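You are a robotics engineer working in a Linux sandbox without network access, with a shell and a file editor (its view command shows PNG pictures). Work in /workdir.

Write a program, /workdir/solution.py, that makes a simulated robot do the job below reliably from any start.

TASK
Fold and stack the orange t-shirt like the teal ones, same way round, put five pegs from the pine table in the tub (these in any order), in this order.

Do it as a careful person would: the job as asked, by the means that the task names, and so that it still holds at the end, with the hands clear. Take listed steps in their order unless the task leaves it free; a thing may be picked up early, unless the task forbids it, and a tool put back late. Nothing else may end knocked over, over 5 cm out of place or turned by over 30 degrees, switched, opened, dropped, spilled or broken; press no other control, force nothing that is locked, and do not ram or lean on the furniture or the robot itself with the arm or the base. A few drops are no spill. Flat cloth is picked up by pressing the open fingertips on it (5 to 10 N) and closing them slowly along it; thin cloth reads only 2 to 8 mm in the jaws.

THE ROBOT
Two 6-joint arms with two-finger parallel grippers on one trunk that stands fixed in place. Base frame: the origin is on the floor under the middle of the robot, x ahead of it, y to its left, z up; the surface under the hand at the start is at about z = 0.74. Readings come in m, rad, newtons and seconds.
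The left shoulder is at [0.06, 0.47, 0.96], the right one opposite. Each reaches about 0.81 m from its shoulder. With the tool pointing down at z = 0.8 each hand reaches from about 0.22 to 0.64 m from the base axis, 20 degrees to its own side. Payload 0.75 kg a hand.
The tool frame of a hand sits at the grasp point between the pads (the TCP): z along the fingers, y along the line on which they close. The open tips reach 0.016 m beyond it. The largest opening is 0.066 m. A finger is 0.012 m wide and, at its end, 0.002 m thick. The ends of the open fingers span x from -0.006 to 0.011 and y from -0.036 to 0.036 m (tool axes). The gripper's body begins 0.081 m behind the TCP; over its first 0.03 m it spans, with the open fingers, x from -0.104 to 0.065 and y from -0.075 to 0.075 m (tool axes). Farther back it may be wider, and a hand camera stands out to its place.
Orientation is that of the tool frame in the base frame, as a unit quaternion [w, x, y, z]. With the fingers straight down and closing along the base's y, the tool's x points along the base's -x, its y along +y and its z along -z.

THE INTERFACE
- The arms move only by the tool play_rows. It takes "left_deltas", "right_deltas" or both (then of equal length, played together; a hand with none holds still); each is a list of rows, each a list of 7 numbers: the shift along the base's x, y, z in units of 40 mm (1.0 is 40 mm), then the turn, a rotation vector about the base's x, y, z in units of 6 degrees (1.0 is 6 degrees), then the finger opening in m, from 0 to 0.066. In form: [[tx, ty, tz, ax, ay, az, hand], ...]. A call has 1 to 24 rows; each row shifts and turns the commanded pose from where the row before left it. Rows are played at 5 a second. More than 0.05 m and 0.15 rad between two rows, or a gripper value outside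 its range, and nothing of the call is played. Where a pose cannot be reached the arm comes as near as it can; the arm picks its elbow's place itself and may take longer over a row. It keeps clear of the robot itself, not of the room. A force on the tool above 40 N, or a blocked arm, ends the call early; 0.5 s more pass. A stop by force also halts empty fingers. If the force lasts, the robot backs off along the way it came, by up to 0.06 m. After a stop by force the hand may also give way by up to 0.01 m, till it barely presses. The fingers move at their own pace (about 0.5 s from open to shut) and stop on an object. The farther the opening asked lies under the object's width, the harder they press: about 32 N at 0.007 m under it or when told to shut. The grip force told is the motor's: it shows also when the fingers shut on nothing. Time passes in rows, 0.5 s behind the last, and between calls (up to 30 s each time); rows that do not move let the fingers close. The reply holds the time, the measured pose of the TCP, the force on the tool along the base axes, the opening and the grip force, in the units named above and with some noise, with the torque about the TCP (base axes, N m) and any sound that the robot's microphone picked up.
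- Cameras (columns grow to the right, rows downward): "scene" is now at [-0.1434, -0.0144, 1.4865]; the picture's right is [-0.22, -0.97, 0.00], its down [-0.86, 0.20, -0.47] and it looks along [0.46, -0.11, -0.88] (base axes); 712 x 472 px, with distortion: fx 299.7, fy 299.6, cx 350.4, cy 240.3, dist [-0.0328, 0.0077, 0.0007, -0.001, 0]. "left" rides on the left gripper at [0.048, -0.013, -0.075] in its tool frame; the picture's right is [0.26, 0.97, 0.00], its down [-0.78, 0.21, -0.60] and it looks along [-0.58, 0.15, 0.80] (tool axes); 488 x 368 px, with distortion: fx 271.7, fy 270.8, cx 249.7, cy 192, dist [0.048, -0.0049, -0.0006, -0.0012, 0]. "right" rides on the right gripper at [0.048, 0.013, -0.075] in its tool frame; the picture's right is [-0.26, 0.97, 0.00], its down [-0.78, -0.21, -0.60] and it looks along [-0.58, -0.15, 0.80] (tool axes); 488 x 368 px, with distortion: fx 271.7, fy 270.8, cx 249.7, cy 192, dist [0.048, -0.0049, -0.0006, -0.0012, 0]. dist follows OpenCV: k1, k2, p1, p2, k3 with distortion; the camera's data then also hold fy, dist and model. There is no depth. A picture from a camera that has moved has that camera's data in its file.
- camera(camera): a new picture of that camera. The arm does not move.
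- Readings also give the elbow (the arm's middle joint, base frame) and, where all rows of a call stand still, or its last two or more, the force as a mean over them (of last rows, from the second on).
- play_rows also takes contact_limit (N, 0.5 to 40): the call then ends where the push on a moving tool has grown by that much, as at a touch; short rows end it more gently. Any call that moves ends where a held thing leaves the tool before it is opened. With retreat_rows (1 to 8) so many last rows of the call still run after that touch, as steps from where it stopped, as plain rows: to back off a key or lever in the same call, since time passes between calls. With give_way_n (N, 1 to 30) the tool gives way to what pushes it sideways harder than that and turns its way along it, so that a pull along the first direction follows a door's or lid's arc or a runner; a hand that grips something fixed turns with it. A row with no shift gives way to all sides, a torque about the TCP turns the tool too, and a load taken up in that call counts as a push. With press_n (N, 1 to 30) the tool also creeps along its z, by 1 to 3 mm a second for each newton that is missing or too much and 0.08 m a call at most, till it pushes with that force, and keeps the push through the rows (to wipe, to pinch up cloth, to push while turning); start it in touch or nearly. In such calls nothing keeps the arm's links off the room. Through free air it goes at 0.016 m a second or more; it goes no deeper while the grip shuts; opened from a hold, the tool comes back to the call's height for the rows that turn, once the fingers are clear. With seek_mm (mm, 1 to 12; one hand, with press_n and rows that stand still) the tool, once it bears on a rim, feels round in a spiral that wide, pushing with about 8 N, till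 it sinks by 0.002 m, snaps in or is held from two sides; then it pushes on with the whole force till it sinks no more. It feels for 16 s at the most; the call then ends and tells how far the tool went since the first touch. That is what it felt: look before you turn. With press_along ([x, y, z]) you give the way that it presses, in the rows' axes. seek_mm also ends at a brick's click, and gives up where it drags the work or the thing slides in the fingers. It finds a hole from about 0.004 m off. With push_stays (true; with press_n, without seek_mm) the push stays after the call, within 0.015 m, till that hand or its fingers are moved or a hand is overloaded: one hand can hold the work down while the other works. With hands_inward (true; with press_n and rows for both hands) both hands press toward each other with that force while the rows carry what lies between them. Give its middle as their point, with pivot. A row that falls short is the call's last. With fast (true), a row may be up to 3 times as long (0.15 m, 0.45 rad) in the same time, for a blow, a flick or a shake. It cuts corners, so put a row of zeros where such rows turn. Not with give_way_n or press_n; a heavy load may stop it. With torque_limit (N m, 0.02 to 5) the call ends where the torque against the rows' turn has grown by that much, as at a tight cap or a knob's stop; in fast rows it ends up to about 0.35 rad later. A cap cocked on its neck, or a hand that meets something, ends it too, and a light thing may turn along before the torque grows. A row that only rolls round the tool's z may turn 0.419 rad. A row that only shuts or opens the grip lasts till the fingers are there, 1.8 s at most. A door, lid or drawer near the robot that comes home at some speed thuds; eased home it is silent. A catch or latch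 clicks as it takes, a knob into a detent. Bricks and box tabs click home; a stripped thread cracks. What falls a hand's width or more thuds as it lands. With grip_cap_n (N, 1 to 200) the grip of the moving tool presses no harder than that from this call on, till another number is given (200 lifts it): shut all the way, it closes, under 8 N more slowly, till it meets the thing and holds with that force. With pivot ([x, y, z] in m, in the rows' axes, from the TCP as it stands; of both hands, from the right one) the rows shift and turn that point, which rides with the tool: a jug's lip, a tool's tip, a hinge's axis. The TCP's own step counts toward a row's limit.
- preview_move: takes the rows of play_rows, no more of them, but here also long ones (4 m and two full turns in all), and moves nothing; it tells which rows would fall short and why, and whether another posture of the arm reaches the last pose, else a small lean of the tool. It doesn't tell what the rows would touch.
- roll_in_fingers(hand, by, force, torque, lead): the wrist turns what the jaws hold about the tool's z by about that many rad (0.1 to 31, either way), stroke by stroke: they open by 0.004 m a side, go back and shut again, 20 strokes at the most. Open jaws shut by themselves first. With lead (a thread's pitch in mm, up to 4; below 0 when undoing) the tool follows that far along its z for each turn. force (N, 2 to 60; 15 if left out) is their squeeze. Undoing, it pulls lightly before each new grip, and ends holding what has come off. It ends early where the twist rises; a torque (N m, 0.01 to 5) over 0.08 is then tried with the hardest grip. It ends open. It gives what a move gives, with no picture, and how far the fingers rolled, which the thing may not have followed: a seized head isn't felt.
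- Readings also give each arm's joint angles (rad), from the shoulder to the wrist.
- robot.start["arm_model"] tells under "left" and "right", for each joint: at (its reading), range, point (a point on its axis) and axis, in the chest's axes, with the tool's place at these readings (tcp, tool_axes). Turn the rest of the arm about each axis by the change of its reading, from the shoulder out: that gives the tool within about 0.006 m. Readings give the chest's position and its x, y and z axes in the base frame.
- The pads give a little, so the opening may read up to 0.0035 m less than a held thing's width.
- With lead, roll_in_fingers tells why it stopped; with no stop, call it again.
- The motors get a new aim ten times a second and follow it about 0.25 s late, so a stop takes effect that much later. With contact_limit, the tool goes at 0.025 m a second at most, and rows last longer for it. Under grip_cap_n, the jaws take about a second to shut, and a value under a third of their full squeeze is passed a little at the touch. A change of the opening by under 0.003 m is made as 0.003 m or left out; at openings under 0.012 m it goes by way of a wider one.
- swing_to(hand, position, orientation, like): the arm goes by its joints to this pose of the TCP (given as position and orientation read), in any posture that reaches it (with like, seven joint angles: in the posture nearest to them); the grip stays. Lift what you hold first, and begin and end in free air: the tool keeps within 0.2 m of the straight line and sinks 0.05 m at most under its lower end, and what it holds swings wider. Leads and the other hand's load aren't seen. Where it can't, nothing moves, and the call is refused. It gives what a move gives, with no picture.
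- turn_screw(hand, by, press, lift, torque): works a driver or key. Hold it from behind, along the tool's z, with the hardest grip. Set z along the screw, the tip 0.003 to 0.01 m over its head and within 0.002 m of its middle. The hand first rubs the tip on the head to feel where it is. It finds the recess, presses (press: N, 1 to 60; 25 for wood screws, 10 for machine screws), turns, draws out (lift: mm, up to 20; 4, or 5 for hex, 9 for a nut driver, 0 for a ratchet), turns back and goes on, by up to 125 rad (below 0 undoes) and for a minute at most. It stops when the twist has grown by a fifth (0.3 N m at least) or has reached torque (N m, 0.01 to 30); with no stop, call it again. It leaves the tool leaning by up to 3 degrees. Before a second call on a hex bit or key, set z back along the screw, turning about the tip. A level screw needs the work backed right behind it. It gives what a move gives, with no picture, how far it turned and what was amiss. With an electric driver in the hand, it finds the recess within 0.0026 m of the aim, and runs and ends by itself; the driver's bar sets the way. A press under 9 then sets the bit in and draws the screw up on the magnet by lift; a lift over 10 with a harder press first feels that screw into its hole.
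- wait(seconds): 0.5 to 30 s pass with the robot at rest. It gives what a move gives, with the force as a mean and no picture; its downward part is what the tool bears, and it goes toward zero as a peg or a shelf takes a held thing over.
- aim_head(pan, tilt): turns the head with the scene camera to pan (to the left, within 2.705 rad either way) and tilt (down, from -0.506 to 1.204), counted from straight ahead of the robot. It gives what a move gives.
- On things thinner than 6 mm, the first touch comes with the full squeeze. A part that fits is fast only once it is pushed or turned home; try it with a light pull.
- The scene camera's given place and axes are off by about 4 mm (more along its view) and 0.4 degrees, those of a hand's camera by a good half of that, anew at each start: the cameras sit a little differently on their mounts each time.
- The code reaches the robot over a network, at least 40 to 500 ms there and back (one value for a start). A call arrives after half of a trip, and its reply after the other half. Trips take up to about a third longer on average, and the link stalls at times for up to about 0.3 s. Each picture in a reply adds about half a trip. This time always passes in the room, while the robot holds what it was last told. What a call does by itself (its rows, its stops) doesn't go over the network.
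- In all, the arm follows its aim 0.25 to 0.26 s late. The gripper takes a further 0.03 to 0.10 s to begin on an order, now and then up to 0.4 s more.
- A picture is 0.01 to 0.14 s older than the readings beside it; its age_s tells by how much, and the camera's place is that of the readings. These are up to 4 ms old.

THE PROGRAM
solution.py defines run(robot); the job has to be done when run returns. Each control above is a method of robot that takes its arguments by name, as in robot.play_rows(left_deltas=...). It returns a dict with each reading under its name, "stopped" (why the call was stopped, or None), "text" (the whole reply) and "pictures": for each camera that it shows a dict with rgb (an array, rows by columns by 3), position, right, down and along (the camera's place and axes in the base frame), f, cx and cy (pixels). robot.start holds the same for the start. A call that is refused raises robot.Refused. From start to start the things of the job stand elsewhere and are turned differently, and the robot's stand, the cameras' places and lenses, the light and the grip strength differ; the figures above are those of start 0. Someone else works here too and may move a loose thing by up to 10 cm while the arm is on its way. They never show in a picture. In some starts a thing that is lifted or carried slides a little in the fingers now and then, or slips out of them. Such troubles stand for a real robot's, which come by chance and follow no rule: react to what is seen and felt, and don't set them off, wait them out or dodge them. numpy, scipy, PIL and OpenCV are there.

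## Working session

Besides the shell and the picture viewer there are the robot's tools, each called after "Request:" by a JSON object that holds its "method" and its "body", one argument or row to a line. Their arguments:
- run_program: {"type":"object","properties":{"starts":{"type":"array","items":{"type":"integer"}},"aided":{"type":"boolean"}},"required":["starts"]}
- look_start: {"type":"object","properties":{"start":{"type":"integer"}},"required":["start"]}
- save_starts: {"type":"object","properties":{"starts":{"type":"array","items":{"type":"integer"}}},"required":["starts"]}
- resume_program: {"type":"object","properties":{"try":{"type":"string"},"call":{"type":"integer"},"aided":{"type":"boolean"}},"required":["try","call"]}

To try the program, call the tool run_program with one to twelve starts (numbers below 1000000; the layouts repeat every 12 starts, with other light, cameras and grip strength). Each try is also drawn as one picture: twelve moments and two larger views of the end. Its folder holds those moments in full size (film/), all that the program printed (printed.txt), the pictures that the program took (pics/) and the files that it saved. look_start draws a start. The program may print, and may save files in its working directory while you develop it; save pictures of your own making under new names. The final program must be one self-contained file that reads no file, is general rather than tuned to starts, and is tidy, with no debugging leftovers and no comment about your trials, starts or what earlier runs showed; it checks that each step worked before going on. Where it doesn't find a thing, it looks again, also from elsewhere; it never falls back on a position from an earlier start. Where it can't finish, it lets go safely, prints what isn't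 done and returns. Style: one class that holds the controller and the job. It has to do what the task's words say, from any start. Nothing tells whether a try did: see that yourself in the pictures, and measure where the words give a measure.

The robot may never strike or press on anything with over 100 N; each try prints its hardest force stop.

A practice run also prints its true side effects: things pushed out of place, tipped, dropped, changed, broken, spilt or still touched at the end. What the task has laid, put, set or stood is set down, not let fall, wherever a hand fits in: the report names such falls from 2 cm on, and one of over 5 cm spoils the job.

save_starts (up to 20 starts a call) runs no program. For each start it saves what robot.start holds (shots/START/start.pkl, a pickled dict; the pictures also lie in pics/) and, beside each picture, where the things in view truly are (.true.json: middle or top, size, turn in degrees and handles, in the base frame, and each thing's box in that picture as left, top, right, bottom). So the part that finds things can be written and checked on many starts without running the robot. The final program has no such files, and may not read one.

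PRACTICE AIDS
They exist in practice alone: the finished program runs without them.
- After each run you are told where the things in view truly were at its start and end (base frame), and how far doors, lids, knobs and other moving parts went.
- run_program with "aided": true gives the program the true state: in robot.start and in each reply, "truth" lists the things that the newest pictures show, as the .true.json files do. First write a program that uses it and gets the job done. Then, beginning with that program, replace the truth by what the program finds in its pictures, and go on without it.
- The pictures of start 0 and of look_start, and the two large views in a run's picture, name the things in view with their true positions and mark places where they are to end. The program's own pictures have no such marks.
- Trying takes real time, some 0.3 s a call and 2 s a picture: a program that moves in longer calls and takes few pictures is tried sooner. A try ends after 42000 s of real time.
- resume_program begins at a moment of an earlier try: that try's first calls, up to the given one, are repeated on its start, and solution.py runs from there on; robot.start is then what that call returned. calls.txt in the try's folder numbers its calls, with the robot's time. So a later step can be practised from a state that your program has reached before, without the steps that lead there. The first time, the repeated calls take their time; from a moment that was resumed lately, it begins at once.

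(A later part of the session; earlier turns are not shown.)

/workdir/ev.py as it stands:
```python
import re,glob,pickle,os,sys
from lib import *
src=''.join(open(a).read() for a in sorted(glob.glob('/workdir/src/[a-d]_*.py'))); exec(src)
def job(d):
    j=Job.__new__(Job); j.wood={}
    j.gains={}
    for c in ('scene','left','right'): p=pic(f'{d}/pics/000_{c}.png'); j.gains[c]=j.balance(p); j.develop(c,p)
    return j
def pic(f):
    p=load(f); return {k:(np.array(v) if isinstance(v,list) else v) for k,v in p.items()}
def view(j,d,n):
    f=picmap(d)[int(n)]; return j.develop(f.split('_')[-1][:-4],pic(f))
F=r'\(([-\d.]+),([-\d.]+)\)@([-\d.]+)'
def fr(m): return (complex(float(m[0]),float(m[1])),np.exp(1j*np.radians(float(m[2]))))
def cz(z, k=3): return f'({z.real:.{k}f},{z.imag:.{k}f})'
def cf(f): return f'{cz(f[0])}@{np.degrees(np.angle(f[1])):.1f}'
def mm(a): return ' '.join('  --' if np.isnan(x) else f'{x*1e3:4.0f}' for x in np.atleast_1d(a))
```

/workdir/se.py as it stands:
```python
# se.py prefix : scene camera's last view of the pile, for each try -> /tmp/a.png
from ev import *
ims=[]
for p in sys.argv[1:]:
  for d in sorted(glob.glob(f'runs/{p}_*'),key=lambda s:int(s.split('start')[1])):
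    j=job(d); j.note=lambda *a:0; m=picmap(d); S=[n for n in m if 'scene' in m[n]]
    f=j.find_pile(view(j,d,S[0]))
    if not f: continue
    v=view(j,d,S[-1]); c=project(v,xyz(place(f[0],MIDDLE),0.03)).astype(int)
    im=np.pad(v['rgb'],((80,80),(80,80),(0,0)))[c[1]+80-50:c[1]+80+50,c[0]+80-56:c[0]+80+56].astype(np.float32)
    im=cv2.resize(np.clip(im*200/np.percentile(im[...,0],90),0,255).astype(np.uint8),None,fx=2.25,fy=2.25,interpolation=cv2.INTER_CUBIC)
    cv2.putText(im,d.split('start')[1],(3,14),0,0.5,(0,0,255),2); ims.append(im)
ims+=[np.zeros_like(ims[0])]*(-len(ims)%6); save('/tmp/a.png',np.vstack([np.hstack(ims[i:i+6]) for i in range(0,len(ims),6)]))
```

Request:
{"method": "run_program", "body": {
  "starts": [800012,900000,900001,900002,900003,900004,900005,900006,900007,900009,900010,900011]
}}

```text
start 800012: the program ran to its end; ended at 384 s after 255 calls; force stops 0; side effects: none; picture: runs/085_start800012/film.png
truly, at the start (base frame, m): orange t-shirt middle [0.441, -0.265, 0.742], its own corners (two of the hem, then the upper outer ends) [[0.228, -0.454, 0.742], [0.193, -0.123, 0.742], [0.529, -0.001, 0.743], [0.582, -0.504, 0.743]], the middle of its top edge [0.643, -0.243, 0.742], 100% lying open; peg middle [0.479, 0.058, 0.748], turned 35.0 degrees; peg tub top [0.687, 0.298, 0.744], turned 105.0 degrees; peg middle [0.379, 0.184, 0.748], turned -112.0 degrees; peg middle [0.361, 0.087, 0.748], turned -169.0 degrees; peg middle [0.577, 0.062, 0.748], turned 154.0 degrees; peg middle [0.347, 0.01, 0.748], turned 170.0 degrees; tub middle [0.687, 0.298, 0.762], turned 105.0 degrees
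truly, at the end (base frame, m): orange t-shirt middle [0.363, -0.632, 0.794], its own corners (two of the hem, then the upper outer ends) [[0.424, -0.578, 0.79], [0.464, -0.679, 0.788], [0.376, -0.556, 0.794], [0.424, -0.659, 0.793]], the middle of its top edge [0.469, -0.589, 0.781], 26% lying open; peg middle [0.705, 0.311, 0.752], turned -85.0 degrees; peg tub top [0.685, 0.299, 0.744], turned 105.0 degrees; peg middle [0.664, 0.306, 0.752], turned 96.0 degrees; peg middle [0.702, 0.314, 0.768], turned -77.0 degrees; peg middle [0.682, 0.304, 0.768], turned 106.0 degrees; folded teal t-shirt middle [0.359, -0.629, 0.771], turned -71.0 degrees; folded teal t-shirt middle [0.358, -0.623, 0.75], turned -74.0 degrees
truly, parts that move: top dark chest of drawers dark drawer slides from 0 (shut) to 313 (open) mm: 0 at the start, 0 to 0 on the way, 0 at the end

start 900000: the program ran to its end; ended at 379 s after 223 calls; force stops 0; side effects: peg was let fall 3 cm into its place; picture: runs/085_start900000/film.png
truly, at the start (base frame, m): orange t-shirt middle [0.441, -0.264, 0.742], its own corners (two of the hem, then the upper outer ends) [[0.228, -0.454, 0.742], [0.193, -0.123, 0.742], [0.529, -0.001, 0.743], [0.582, -0.503, 0.743]], the middle of its top edge [0.643, -0.243, 0.742], 100% lying open; peg middle [0.304, 0.161, 0.748], turned 112.0 degrees; peg tub top [0.739, 0.26, 0.744], turned 75.0 degrees; peg middle [0.327, -0.059, 0.748], turned -169.0 degrees; peg middle [0.59, 0.117, 0.748], turned -60.0 degrees; peg middle [0.236, 0.002, 0.748], turned 89.0 degrees; peg middle [0.469, 0.12, 0.748], turned -23.0 degrees
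truly, at the end (base frame, m): orange t-shirt middle [0.351, -0.618, 0.794], its own corners (two of the hem, then the upper outer ends) [[0.431, -0.57, 0.789], [0.437, -0.683, 0.788], [0.397, -0.563, 0.8], [0.391, -0.671, 0.798]], the middle of its top edge [0.46, -0.617, 0.783], 26% lying open; peg middle [0.745, 0.254, 0.752], turned 65.0 degrees; peg tub top [0.735, 0.262, 0.744], turned 75.0 degrees; peg middle [0.767, 0.269, 0.761], turned 75.0 degrees; peg middle [0.711, 0.266, 0.752], turned 74.0 degrees; peg middle [0.776, 0.247, 0.752], turned 75.0 degrees; peg middle [0.736, 0.277, 0.752], turned -111.0 degrees; folded teal t-shirt middle [0.357, -0.615, 0.771], turned -90.0 degrees; folded teal t-shirt middle [0.355, -0.613, 0.75], turned -93.0 degrees

start 900001: the program ran to its end; ended at 404 s after 244 calls; force stops 0; side effects: none; picture: runs/085_start900001/film.png
truly, at the start (base frame, m): orange t-shirt middle [0.441, -0.265, 0.742], its own corners (two of the hem, then the upper outer ends) [[0.228, -0.454, 0.742], [0.193, -0.123, 0.742], [0.529, -0.001, 0.743], [0.582, -0.504, 0.743]], the middle of its top edge [0.643, -0.243, 0.742], 100% lying open; peg middle [0.417, 0.182, 0.748], turned -141.0 degrees; peg tub top [0.699, 0.21, 0.744], turned -175.0 degrees; peg middle [0.51, 0.151, 0.748], turned 153.0 degrees; peg middle [0.346, -0.03, 0.748], turned -105.0 degrees; peg middle [0.472, 0.042, 0.748], turned -131.0 degrees; peg middle [0.368, 0.057, 0.748], turned -48.0 degrees; tub middle [0.699, 0.21, 0.762], turned -175.0 degrees
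truly, at the end (base frame, m): orange t-shirt middle [0.358, -0.658, 0.793], its own corners (two of the hem, then the upper outer ends) [[0.451, -0.58, 0.788], [0.426, -0.733, 0.787], [0.405, -0.59, 0.797], [0.392, -0.689, 0.791]], the middle of its top edge [0.461, -0.634, 0.785], 27% lying open; peg middle [0.749, 0.218, 0.752], turned 92.0 degrees; peg tub top [0.709, 0.21, 0.744], turned -176.0 degrees; peg middle [0.718, 0.216, 0.752], turned -90.0 degrees; peg middle [0.702, 0.213, 0.752], turned 87.0 degrees; peg middle [0.749, 0.219, 0.768], turned -79.0 degrees; peg middle [0.722, 0.215, 0.768], turned -83.0 degrees; folded teal t-shirt middle [0.36, -0.652, 0.771], turned -80.0 degrees; folded teal t-shirt middle [0.36, -0.642, 0.75], turned -83.0 degrees

start 900002: the program ran to its end; ended at 353 s after 243 calls; force stops 0; side effects: none; picture: runs/085_start900002/film.png
truly, at the start (base frame, m): orange t-shirt middle [0.473, -0.121, 0.742], its own corners (two of the hem, then the upper outer ends) [[0.259, -0.31, 0.742], [0.226, 0.021, 0.742], [0.562, 0.141, 0.743], [0.612, -0.361, 0.743]], the middle of its top edge [0.675, -0.101, 0.742], 100% lying open; peg middle [0.371, 0.347, 0.748], turned 4.0 degrees; peg tub top [0.597, 0.313, 0.744], turned -99.0 degrees; peg middle [0.732, 0.305, 0.748], turned -12.0 degrees; peg middle [0.358, 0.184, 0.748], turned -87.0 degrees; peg middle [0.265, 0.138, 0.748], turned -62.0 degrees; peg middle [0.496, 0.165, 0.748], turned -126.0 degrees; tub middle [0.597, 0.313, 0.762], turned -99.0 degrees
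truly, at the end (base frame, m): orange t-shirt middle [0.363, -0.502, 0.794], its own corners (two of the hem, then the upper outer ends) [[0.436, -0.464, 0.792], [0.416, -0.571, 0.788], [0.422, -0.474, 0.792], [0.403, -0.542, 0.799]], the middle of its top edge [0.481, -0.485, 0.783], 27% lying open; peg middle [0.619, 0.314, 0.752], turned -110.0 degrees; peg tub top [0.587, 0.315, 0.744], turned -99.0 degrees; peg middle [0.602, 0.317, 0.752], turned -99.0 degrees; peg middle [0.56, 0.321, 0.752], turned -90.0 degrees; peg middle [0.616, 0.312, 0.768], turned -111.0 degrees; peg middle [0.579, 0.332, 0.752], turned -98.0 degrees; folded teal t-shirt middle [0.374, -0.501, 0.771], turned -86.0 degrees; folded teal t-shirt middle [0.374, -0.496, 0.75], turned -89.0 degrees

start 900003: the program ran to its end; ended at 494 s after 349 calls; force stops 0; side effects: peg4 is still touched; picture: runs/085_start900003/film.png
truly, at the start (base frame, m): orange t-shirt middle [0.506, -0.167, 0.742], its own corners (two of the hem, then the upper outer ends) [[0.296, -0.361, 0.742], [0.256, -0.03, 0.742], [0.59, 0.097, 0.743], [0.65, -0.404, 0.743]], the middle of its top edge [0.707, -0.143, 0.742], 100% lying open; peg middle [0.361, 0.118, 0.748], turned 0.0 degrees; peg tub top [0.693, 0.413, 0.744], turned 105.0 degrees; peg middle [0.285, 0.066, 0.748], turned -93.0 degrees; peg middle [0.308, 0.221, 0.748], turned 75.0 degrees; peg middle [0.645, 0.145, 0.748], turned -155.0 degrees; peg middle [0.531, 0.215, 0.748], turned -158.0 degrees; tub middle [0.693, 0.413, 0.762], turned 105.0 degrees
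truly, at the end (base frame, m): orange t-shirt middle [0.493, -0.54, 0.797], its own corners (two of the hem, then the upper outer ends) [[0.568, -0.511, 0.794], [0.531, -0.611, 0.792], [0.552, -0.502, 0.79], [0.533, -0.602, 0.799]], the middle of its top edge [0.6, -0.553, 0.765], 25% lying open; peg tub top [0.693, 0.413, 0.744], turned 105.0 degrees; peg middle [0.694, 0.424, 0.752], turned -78.0 degrees; peg middle [0.674, 0.423, 0.752], turned -75.0 degrees; peg middle [0.707, 0.429, 0.768], turned 102.0 degrees; peg middle [0.259, 0.443, 1.006], turned 179.0 degrees; folded teal t-shirt middle [0.482, -0.532, 0.771], turned -98.0 degrees; folded teal t-shirt middle [0.489, -0.536, 0.75], turned -102.0 degrees
Not done: folding and stacking the shirt; the collar does not show on top of the pile.
Not done: putting five pegs in the tub; only 4 pegs are in the tub.

start 900004: the program ran to its end; ended at 348 s after 242 calls; force stops 0; side effects: none; picture: runs/085_start900004/film.png
truly, at the start (base frame, m): orange t-shirt middle [0.441, -0.064, 0.742], its own corners (two of the hem, then the upper outer ends) [[0.228, -0.254, 0.742], [0.193, 0.077, 0.742], [0.529, 0.199, 0.743], [0.582, -0.303, 0.743]], the middle of its top edge [0.643, -0.043, 0.742], 100% lying open; peg middle [0.445, 0.352, 0.748], turned -130.0 degrees; peg tub top [0.696, 0.247, 0.744], turned -69.0 degrees; peg middle [0.225, 0.296, 0.748], turned -3.0 degrees; peg middle [0.305, 0.368, 0.748], turned 87.0 degrees; peg middle [0.444, 0.209, 0.748], turned 23.0 degrees; peg middle [0.63, 0.395, 0.748], turned 106.0 degrees
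truly, at the end (base frame, m): orange t-shirt middle [0.335, -0.39, 0.793], its own corners (two of the hem, then the upper outer ends) [[0.377, -0.339, 0.786], [0.414, -0.453, 0.788], [0.391, -0.339, 0.793], [0.375, -0.455, 0.796]], the middle of its top edge [0.453, -0.401, 0.776], 26% lying open; peg middle [0.725, 0.253, 0.752], turned -68.0 degrees; peg tub top [0.687, 0.248, 0.744], turned -68.0 degrees; peg middle [0.706, 0.254, 0.752], turned 109.0 degrees; peg middle [0.681, 0.249, 0.752], turned 114.0 degrees; peg middle [0.706, 0.26, 0.768], turned -69.0 degrees; peg middle [0.68, 0.257, 0.767], turned 118.0 degrees; folded teal t-shirt middle [0.335, -0.393, 0.771], turned -90.0 degrees; folded teal t-shirt middle [0.334, -0.393, 0.75], turned -95.0 degrees

start 900005: the program ran to its end; ended at 382 s after 234 calls; force stops 1, the hardest at 40 N; side effects: none; picture: runs/085_start900005/film.png
truly, at the start (base frame, m): orange t-shirt middle [0.43, -0.168, 0.742], its own corners (two of the hem, then the upper outer ends) [[0.209, -0.348, 0.742], [0.189, -0.016, 0.742], [0.529, 0.091, 0.743], [0.561, -0.412, 0.743]], the middle of its top edge [0.632, -0.155, 0.742], 100% lying open; peg middle [0.568, 0.142, 0.748], turned 24.0 degrees; peg tub top [0.571, 0.384, 0.744], turned 38.0 degrees; peg middle [0.341, 0.242, 0.748], turned -97.0 degrees; peg middle [0.289, 0.104, 0.748], turned -61.0 degrees; peg middle [0.696, 0.166, 0.748], turned 57.0 degrees; peg middle [0.254, 0.244, 0.748], turned 159.0 degrees; tub middle [0.571, 0.384, 0.762], turned 38.0 degrees
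truly, at the end (base frame, m): orange t-shirt middle [0.363, -0.527, 0.795], its own corners (two of the hem, then the upper outer ends) [[0.43, -0.489, 0.788], [0.394, -0.6, 0.786], [0.427, -0.469, 0.798], [0.412, -0.583, 0.795]], the middle of its top edge [0.483, -0.543, 0.781], 27% lying open; peg middle [0.592, 0.353, 0.752], turned -137.0 degrees; peg tub top [0.571, 0.384, 0.744], turned 38.0 degrees; peg middle [0.575, 0.376, 0.752], turned 50.0 degrees; peg middle [0.557, 0.386, 0.752], turned 40.0 degrees; peg middle [0.583, 0.357, 0.768], turned 42.0 degrees; peg middle [0.563, 0.378, 0.768], turned 45.0 degrees; folded teal t-shirt middle [0.369, -0.522, 0.771], turned -94.0 degrees; folded teal t-shirt middle [0.367, -0.523, 0.75], turned -96.0 degrees; tub middle [0.571, 0.384, 0.762], turned 38.0 degrees

start 900006: the program ran to its end; ended at 398 s after 221 calls; force stops 0; side effects: none; picture: runs/085_start900006/film.png
truly, at the start (base frame, m): orange t-shirt middle [0.47, -0.166, 0.742], its own corners (two of the hem, then the upper outer ends) [[0.266, -0.365, 0.742], [0.216, -0.036, 0.742], [0.545, 0.1, 0.742], [0.621, -0.398, 0.743]], the middle of its top edge [0.671, -0.136, 0.742], 100% lying open; peg middle [0.348, 0.16, 0.748], turned 10.0 degrees; peg tub top [0.754, 0.379, 0.744], turned -99.0 degrees; peg middle [0.421, 0.223, 0.748], turned 171.0 degrees; peg middle [0.351, 0.246, 0.748], turned -96.0 degrees; peg middle [0.622, 0.283, 0.748], turned 161.0 degrees; peg middle [0.461, 0.148, 0.748], turned -155.0 degrees
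truly, at the end (base frame, m): orange t-shirt middle [0.331, -0.502, 0.794], its own corners (two of the hem, then the upper outer ends) [[0.378, -0.411, 0.788], [0.404, -0.551, 0.787], [0.381, -0.467, 0.786], [0.388, -0.554, 0.798]], the middle of its top edge [0.45, -0.5, 0.781], 26% lying open; peg middle [0.784, 0.36, 0.752], turned 72.0 degrees; peg tub top [0.748, 0.38, 0.744], turned -100.0 degrees; peg middle [0.747, 0.367, 0.752], turned 81.0 degrees; peg middle [0.731, 0.374, 0.752], turned -103.0 degrees; peg middle [0.767, 0.371, 0.76], turned -99.0 degrees; peg middle [0.74, 0.369, 0.768], turned -102.0 degrees; folded teal t-shirt middle [0.334, -0.502, 0.771], turned -89.0 degrees; folded teal t-shirt middle [0.332, -0.498, 0.75], turned -91.0 degrees

start 900007: the program ran to its end; ended at 397 s after 243 calls; force stops 0; side effects: none; picture: runs/085_start900007/film.png
truly, at the start (base frame, m): orange t-shirt middle [0.456, -0.265, 0.742], its own corners (two of the hem, then the upper outer ends) [[0.253, -0.466, 0.742], [0.201, -0.137, 0.742], [0.53, 0.002, 0.743], [0.609, -0.496, 0.743]], the middle of its top edge [0.656, -0.233, 0.742], 100% lying open; peg middle [0.279, -0.047, 0.748], turned 59.0 degrees; peg tub top [0.727, 0.302, 0.744], turned -100.0 degrees; peg middle [0.403, 0.048, 0.748], turned -93.0 degrees; peg middle [0.268, 0.188, 0.748], turned -10.0 degrees; peg middle [0.536, 0.032, 0.748], turned -4.0 degrees; peg middle [0.574, 0.121, 0.748], turned 94.0 degrees; tub middle [0.727, 0.302, 0.762], turned -100.0 degrees
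truly, at the end (base frame, m): orange t-shirt middle [0.366, -0.644, 0.793], its own corners (two of the hem, then the upper outer ends) [[0.463, -0.565, 0.785], [0.451, -0.717, 0.788], [0.417, -0.589, 0.793], [0.401, -0.7, 0.797]], the middle of its top edge [0.47, -0.663, 0.783], 27% lying open; peg middle [0.756, 0.291, 0.752], turned -95.0 degrees; peg tub top [0.714, 0.304, 0.744], turned -101.0 degrees; peg middle [0.716, 0.303, 0.752], turned -105.0 degrees; peg middle [0.699, 0.313, 0.752], turned 74.0 degrees; peg middle [0.735, 0.297, 0.752], turned 83.0 degrees; peg middle [0.71, 0.308, 0.768], turned -103.0 degrees; folded teal t-shirt middle [0.367, -0.651, 0.771], turned -98.0 degrees; folded teal t-shirt middle [0.365, -0.652, 0.75], turned -100.0 degrees
truly, parts that move: top dark chest of drawers dark drawer slides from 0 (shut) to 313 (open) mm: 0 at the start, 0 to 0 on the way, 0 at the end

start 900009: the program ran to its end; ended at 398 s after 243 calls; force stops 0; side effects: none; picture: runs/085_start900009/film.png
truly, at the start (base frame, m): orange t-shirt middle [0.441, -0.065, 0.742], its own corners (two of the hem, then the upper outer ends) [[0.228, -0.254, 0.742], [0.193, 0.077, 0.742], [0.529, 0.199, 0.743], [0.582, -0.304, 0.743]], the middle of its top edge [0.643, -0.043, 0.742], 100% lying open; peg middle [0.477, 0.252, 0.748], turned -14.0 degrees; peg tub top [0.485, 0.381, 0.744], turned 180.0 degrees; peg middle [0.682, 0.378, 0.748], turned 17.0 degrees; peg middle [0.317, 0.33, 0.748], turned 176.0 degrees; peg middle [0.281, 0.264, 0.748], turned -143.0 degrees; peg middle [0.63, 0.251, 0.748], turned 26.0 degrees; tub middle [0.485, 0.381, 0.762], turned 180.0 degrees
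truly, at the end (base frame, m): orange t-shirt middle [0.408, -0.449, 0.792], its own corners (two of the hem, then the upper outer ends) [[0.501, -0.373, 0.792], [0.517, -0.485, 0.791], [0.454, -0.42, 0.787], [0.457, -0.474, 0.794]], the middle of its top edge [0.511, -0.421, 0.786], 29% lying open; peg middle [0.511, 0.389, 0.752], turned 98.0 degrees; peg tub top [0.485, 0.381, 0.744], turned 180.0 degrees; peg middle [0.491, 0.393, 0.752], turned 95.0 degrees; peg middle [0.467, 0.388, 0.752], turned -91.0 degrees; peg middle [0.504, 0.392, 0.768], turned -89.0 degrees; peg middle [0.481, 0.391, 0.768], turned -90.0 degrees; folded teal t-shirt middle [0.409, -0.443, 0.771], turned -78.0 degrees; folded teal t-shirt middle [0.408, -0.434, 0.75], turned -81.0 degrees; tub middle [0.485, 0.381, 0.762], turned 180.0 degrees

start 900010: the program ran to its end; ended at 397 s after 241 calls; force stops 0; side effects: none; picture: runs/085_start900010/film.png
truly, at the start (base frame, m): orange t-shirt middle [0.488, -0.174, 0.742], its own corners (two of the hem, then the upper outer ends) [[0.275, -0.364, 0.742], [0.24, -0.033, 0.742], [0.576, 0.089, 0.743], [0.629, -0.413, 0.743]], the middle of its top edge [0.69, -0.153, 0.742], 100% lying open; peg middle [0.233, 0.299, 0.748], turned -171.0 degrees; peg tub top [0.745, 0.326, 0.744], turned 103.0 degrees; peg middle [0.57, 0.427, 0.748], turned 174.0 degrees; peg middle [0.42, 0.202, 0.748], turned -153.0 degrees; peg middle [0.536, 0.247, 0.748], turned -16.0 degrees; peg middle [0.606, 0.146, 0.748], turned -41.0 degrees
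truly, at the end (base frame, m): orange t-shirt middle [0.373, -0.566, 0.794], its own corners (two of the hem, then the upper outer ends) [[0.458, -0.521, 0.794], [0.434, -0.628, 0.787], [0.396, -0.571, 0.787], [0.422, -0.624, 0.804]], the middle of its top edge [0.487, -0.55, 0.782], 27% lying open; peg middle [0.785, 0.338, 0.752], turned 98.0 degrees; peg tub top [0.743, 0.325, 0.744], turned 103.0 degrees; peg middle [0.759, 0.338, 0.752], turned 97.0 degrees; peg middle [0.734, 0.334, 0.752], turned 109.0 degrees; peg middle [0.769, 0.346, 0.766], turned -82.0 degrees; peg middle [0.75, 0.336, 0.768], turned -73.0 degrees; folded teal t-shirt middle [0.375, -0.564, 0.771], turned -87.0 degrees; folded teal t-shirt middle [0.375, -0.559, 0.75], turned -89.0 degrees
truly, parts that move: top dark chest of drawers dark drawer slides from 0 (shut) to 313 (open) mm: 0 at the start, 0 to 0 on the way, 0 at the end

start 900011: the program ran to its end; ended at 342 s after 228 calls; force stops 0; side effects: none; picture: runs/085_start900011/film.png
truly, at the start (base frame, m): orange t-shirt middle [0.491, -0.215, 0.742], its own corners (two of the hem, then the upper outer ends) [[0.278, -0.404, 0.742], [0.243, -0.073, 0.742], [0.579, 0.048, 0.743], [0.632, -0.454, 0.743]], the middle of its top edge [0.693, -0.193, 0.742], 100% lying open; peg middle [0.353, 0.138, 0.748], turned 177.0 degrees; peg tub top [0.721, 0.288, 0.744], turned -30.0 degrees; peg middle [0.286, 0.235, 0.748], turned -139.0 degrees; peg middle [0.578, 0.211, 0.748], turned -39.0 degrees; peg middle [0.542, 0.136, 0.748], turned 166.0 degrees; peg middle [0.299, 0.037, 0.748], turned 115.0 degrees; tub middle [0.721, 0.288, 0.762], turned -30.0 degrees
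truly, at the end (base frame, m): orange t-shirt middle [0.4, -0.585, 0.793], its own corners (two of the hem, then the upper outer ends) [[0.458, -0.523, 0.796], [0.472, -0.602, 0.789], [0.45, -0.551, 0.79], [0.461, -0.629, 0.795]], the middle of its top edge [0.517, -0.553, 0.783], 29% lying open; peg tub top [0.716, 0.289, 0.744], turned -32.0 degrees; peg middle [0.715, 0.277, 0.752], turned -111.0 degrees; peg middle [0.694, 0.287, 0.752], turned -111.0 degrees; peg middle [0.725, 0.271, 0.768], turned 62.0 degrees; peg middle [0.697, 0.283, 0.768], turned -123.0 degrees; folded teal t-shirt middle [0.41, -0.588, 0.771], turned -76.0 degrees; folded teal t-shirt middle [0.408, -0.579, 0.75], turned -78.0 degrees
```

```bash
cd /workdir && python3 fq.py 085 && python3 se.py 085; ls runs/085_start900003 runs/085_start900003/pics | head -150; cat runs/085_start900003/printed.txt
```

```text
800012  224  191   85    4 |  -11   10    7   -5 |    3    8   19    2 |    6   15 7 
900000  226  184   89   -0 |   -3   -0    2   -7 |    3    9    8    7 |   -2    5 2 
900001  228  197   89    0 |   -6    5   11   -3 |    1   10    4    3 |    4    5 3 
900002  234  195   87    4 |   -1   10    2    3 |    1    9   11    3 |   14   13 3 
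900003  218  175   89    0 |   -8   -3   -2  -12 |    2    8    9    3 |    0   -- 2 Not done: folding and stacking the shirt; the collar does not show on top of the
900004  224  186   89   -3 |  -10    5    3   -3 |    2    4    7    6 |   -4   21 3 
900005  235  179   90   -2 |   -1    8    4  -14 |    5    6    7    3 |  -10   15 3 
900006  234  186   84    0 |   -3    8   -7    5 |    6    9    2   16 |    0   17 3 
900007  226  203   85   -4 |   -4    4    0   12 |    4    8    2   11 |   -2    5 5 
900009  223  205   90   -1 |   -8    3    8    8 |    5    9    1    6 |    6    5 3 
900010  232  186   92    1 |   -3    6   -2   -1 |    3    4    3    4 |    8   17 3 
900011  239  185   90    1 |    5    6   -5    1 |    3    7    6    4 |    6   15 2 
        227  186   89    0 |   -3    5    2   -2 |    3    8    7    4 |    2   --
          6    9    2    2 |    4    4    5    7 |    2    2    5    4 |    6   --
          L    W fill  rot | over: near far r l  | stick near far r l  | collar v,u looks
runs/085_start900003:
calls.txt
film
film.png
pics
printed.txt
solution.py

runs/085_start900003/pics:
000_left.json
000_left.png
000_right.json
000_right.png
000_scene.json
000_scene.png
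003_scene.json
003_scene.png
005_right.json
005_right.png
024_scene.json
024_scene.png
025_scene.json
025_scene.png
040_scene.json
040_scene.png
043_right.json
043_right.png
059_scene.json
059_scene.png
060_scene.json
060_scene.png
074_scene.json
074_scene.png
077_left.json
077_left.png
078_right.json
078_right.png
091_scene.json
091_scene.png
098_scene.json
098_scene.png
100_right.json
100_right.png
103_right.json
103_right.png
106_right.json
106_right.png
108_scene.json
108_scene.png
111_right.json
111_right.png
113_right.json
113_right.png
116_right.json
116_right.png
125_scene.json
125_scene.png
127_scene.json
127_scene.png
129_scene.json
129_scene.png
131_scene.json
131_scene.png
138_right.json
138_right.png
146_right.json
146_right.png
148_scene.json
148_scene.png
151_left.json
151_left.png
153_left.json
153_left.png
161_left.json
161_left.png
169_scene.json
169_scene.png
172_left.json
172_left.png
174_left.json
174_left.png
182_left.json
182_left.png
190_scene.json
190_scene.png
193_left.json
193_left.png
195_left.json
195_left.png
197_left.json
197_left.png
199_left.json
199_left.png
208_left.json
208_left.png
215_scene.json
215_scene.png
218_left.json
218_left.png
220_left.json
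220_left.png
229_left.json
229_left.png
236_scene.json
236_scene.png
239_left.json
239_left.png
241_left.json
241_left.png
249_scene.json
249_scene.png
252_left.json
252_left.png
254_left.json
254_left.png
260_scene.json
260_scene.png
263_left.json
263_left.png
265_left.json
265_left.png
267_left.json
267_left.png
269_left.json
269_left.png
271_left.json
271_left.png
273_left.json
273_left.png
275_scene.json
275_scene.png
278_left.json
278_left.png
280_left.json
280_left.png
282_left.json
282_left.png
284_left.json
284_left.png
286_left.json
286_left.png
288_left.json
288_left.png
290_scene.json
290_scene.png
293_left.json
293_left.png
295_left.json
295_left.png
297_left.json
Not done: folding and stacking the shirt; the collar does not show on top of the pile.
Not done: putting five pegs in the tub; only 4 pegs are in the tub.
```

```bash
cd /workdir && cat src/c_pegs.py
```

```text
    # ------------------------------------------------------------------ the pegs

    def find_pegs(self, view, tub, centre=0.52 + 0.1j, half_x=0.36, half_y=0.75, pitch=0.002):
        """The frames of the pegs outside the tub that the picture shows around a place, the nearest first."""
        points = self.grid(centre, half_x, half_y, pitch)
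        mask = (self.mask(view, 'blue', points, PEG_HEIGHT * 0.6) > 0).astype(np.uint8)
        mask = cv2.morphologyEx(mask, cv2.MORPH_CLOSE, np.ones((int(0.006 / pitch),) * 2))
        count, labels = cv2.connectedComponents(mask)
        pegs = []
        for blob in (points[labels == k] for k in range(1, count)):
            at = local(tub, blob.mean())
            if not 0.0004 < len(blob) * pitch ** 2 < 0.007 or max(abs(at.real), abs(at.imag)) < 0.065:
                continue
            direction = np.sqrt(unit(((blob - blob.mean()) ** 2).sum()))
            low, high = np.percentile(local((blob.mean(), direction), blob).real, [1, 99])
            if high - low > 0.4 * PEG_LENGTH:
                pegs.append((blob.mean() + direction * (low + high) / 2, direction))
        return sorted(pegs, key=lambda peg: abs(peg[0] - centre))

    def find_tub(self, view):
        points = self.grid(0.5 + 0.2j, 0.36, 0.5, 0.005)
        mask = self.mask(view, 'white', points, TUB_HEIGHT / 2)
        mask[self.mask(view, 'blue', points, TUB_HEIGHT / 2) > 0] = 0.5
        frame, _ = self.search(mask, points, 1.15 * TUB, np.radians(np.arange(0, 90, 10)), 6)
        frame, _, match = self.fit(view, 'white', frame, TUB, (0.0, TUB_HEIGHT))
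        self.note(f'scene tub {frame[0]:.3f} {match:.2f}')
        return frame if match > 0.55 else None

    def holds_peg(self):
        return self.command['left'][2] == 0 and 0.005 < self.opening('left') < 0.03

    def take_peg(self, peg, tub):
        """Picks up the peg at or near this frame with the left hand and lifts it. False if it didn't."""
        def over(height, opening):
            facing = peg[1] * np.sign(dot(peg[1], peg[0] - SHOULDER['left']))
            clear_of_trunk = np.interp(peg[0].real, [0.2, 0.25], [-0.35, 0]) + 0j
            lean = self.lean_for('left', peg[0], (-0.015, 0.06), clear_of_trunk)
            return xyz(peg[0], height), tool(facing, lean), opening

        self.go('left', self.lifted('left', 0.12), over(0.12, OPEN), step=0.045)
        grip = None
        for _ in range(6):
            if grip:
                self.go('left', withdrawn(grip, 0.05), withdrawn(grip, 0.026))
            else:
                self.go('left', self.lifted('left', 0.05), over(0.075, OPEN), over(0.05, OPEN))
            seen = self.find_pegs(self.photo('left'), tub, peg[0], 0.15, 0.15, 0.001)
            self.note(f'peg {bool(grip)} {len(seen)} {seen and np.round(local(peg, seen[0][0]) * 1000)}')
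            if not seen:
                return False
            moved = local(peg, seen[0][0])
            if grip and abs(moved.imag) < 0.012 and abs(moved.real) < 0.022:
                break
            peg = seen[0]
            tilt, outward = abs(over(0, 0)[1].apply([0, 1, 0])[2]), unit(peg[0] - SHOULDER['left'])
            opening = 0.05 - 0.02 * tilt
            grip = over(0.003 + tilt * opening / 2, opening) if abs(moved) < 0.022 and not grip else None
            if grip and tilt > 0.4:
                self.slide('left', peg[0] + 0.028 * outward, SHOULDER['left'] + 0.62 * outward, outward, 0.03, 0.004, 0)
                return False
        else:
            return False
        self.press({'left': (peg[0], grip[0][2] - TABLE)}, 5)
        self.go('left', *[self.shifted('left', up=0.003 - tilt * (opening - width) / 4, opening=width)
                          for width in (opening, 0.032, 0.022, 0.014, 0, 0)])
        gripped = self.holds_peg()
        self.go('left', self.shifted('left', opening=0 if gripped else opening))
        self.go('left', self.shifted('left', up=0.03), self.lifted('left', 0.09))
        return gripped and self.holds_peg()

    def set_peg(self, centre, outward, facing, count, spare):
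        """Lowers the peg into its place in the tub till it touches or the fingers are at the rim, and lets go."""
        slot, height = ((0.028, 0.014), (0.006, 0.014), (-0.012, 0.02), (0.022, 0.028), (0.0, 0.028))[count]
        slot = np.clip(0.73 - abs(centre - SHOULDER['left']), -0.025, slot)
        point = centre + outward * slot
        lean = self.lean_for('left', point, (0.0, 0.09), 0.25 * outward * (slot > 0.01))
        rotation, tilt = tool(facing, lean), dot(lean, outward)
        room = TUB_SIDE / 2 + slot - 0.012 * np.cos(tilt)
        height = np.clip(TUB_HEIGHT - room / np.tan(tilt + FINGER_WEDGE) + 0.012 * np.sin(tilt) + spare, height, 0.05)
        if not self.go('left', *[(xyz(point + 0.003 * outward, h), rotation, 0) for h in (0.102, 0.075)]):
            return False
        for _ in range(5):
            push, above = self.state['left_contact_force'][2], self.measured('left')[0][2] - TABLE - height
            drop = max(above - 0.013, min(above, 0.013))
            if (above < 0.003 or not self.go('left', self.shifted('left', up=-drop), step=0.02)
                    or self.state['left_contact_force'][2] > max(push, 4) + 3):
                break
        self.go('left', self.shifted('left', opening=self.opening('left') + 0.008))
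        self.go('left', self.shifted('left', 0.008 * unit(point - SHOULDER['left']), 0.085), step=0.025)
        return True

    def store_peg(self, tub, count, spare):
        """Sets the held peg into the tub beside or on those that are there. False if it didn't."""
        for attempt in range(3):
            outward = tub[1] * 1j ** round(np.angle((tub[0] - SHOULDER['left']) / tub[1]) / (np.pi / 2))
            facing = max(1j * outward, -1j * outward, key=lambda way: dot(way, tub[0] - SHOULDER['left']))
            lookout = tub[0] + 0.055 * facing - 0.02 * outward
            self.go('left', self.aim('left', lookout, 0.105, facing, 0, 0.25 * outward), step=0.045)
            if not self.holds_peg():
                return False
            walls = border(place((tub[0], facing), TUB[:4]), 0.005)
            offset, seen = self.offset(self.photo('left'), 'white', *walls, (0.0, TUB_HEIGHT), 0.035)
            ahead = (dot(seen, facing) > 0.7).sum()
            self.note(f'tub {np.round(offset * 1000)} {ahead} {len(seen) - ahead}')
            sure = min(ahead, len(seen) - ahead) >= 3
            if (sure or attempt) and self.set_peg(tub[0] + offset * sure, outward, facing, count, spare):
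                return True
            self.go('left', self.lifted('left', 0.1), self.aim('left', 0.3 + 0.5j, 0.1, 1, 0), step=0.045)
            tub = self.find_tub(self.photo('scene')) or tub
        raise RuntimeError('a peg could not be set into the tub')

    def pegs(self):
        """Moves pegs into the tub till five are in; one that turns up beside it again doesn't count."""
        count, left, home = 0, None, None
        for _ in range(14):
            view, tub = self.locate('the tub', 'left', self.find_tub)
            loose, home = self.find_pegs(view, tub), home or tub[0]
            spare = 0.004 + np.clip(abs(tub[0] - home) - 0.003, 0, 0.02)
            if left is not None and len(loose) > left:
                count -= any(abs(peg[0] - tub[0]) < 0.15 for peg in loose)
            if count == 5:
                return
            loose = loose or self.locate('one more peg', 'left', self.find_pegs, tub)[1]
            nearest = min(loose, key=lambda peg: abs(peg[0] - SHOULDER['left']))
            stored = self.take_peg(nearest, tub) and self.store_peg(tub, count, spare)
            count, left = count + stored, len(loose) - 1 if stored else None
        raise RuntimeError(f'only {count} pegs are in the tub')

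    # ------------------------------------------------------------------ the job

    def stand_clear(self):
        """Lowers whatever the hands still hold, lets go of it and takes them away."""
        for hand in HANDS:
            if self.command[hand][2] == 0:
                drop = self.command[hand][0][2] - TABLE - 0.015
                self.go(hand, self.shifted(hand, up=-drop), step=0.01, contact_limit=10)
                self.let_go(hand)
        self.park(*HANDS)

    def run(self):
        clear = ('taking the hands clear', self.stand_clear)
        for name, step in (('folding and stacking the shirt', self.shirt), clear,
                           ('putting five pegs in the tub', self.pegs), clear):
            try:
                step()
            except (RuntimeError, self.robot.Refused) as trouble:
                print(f'Not done: {name}; {trouble}.')
```

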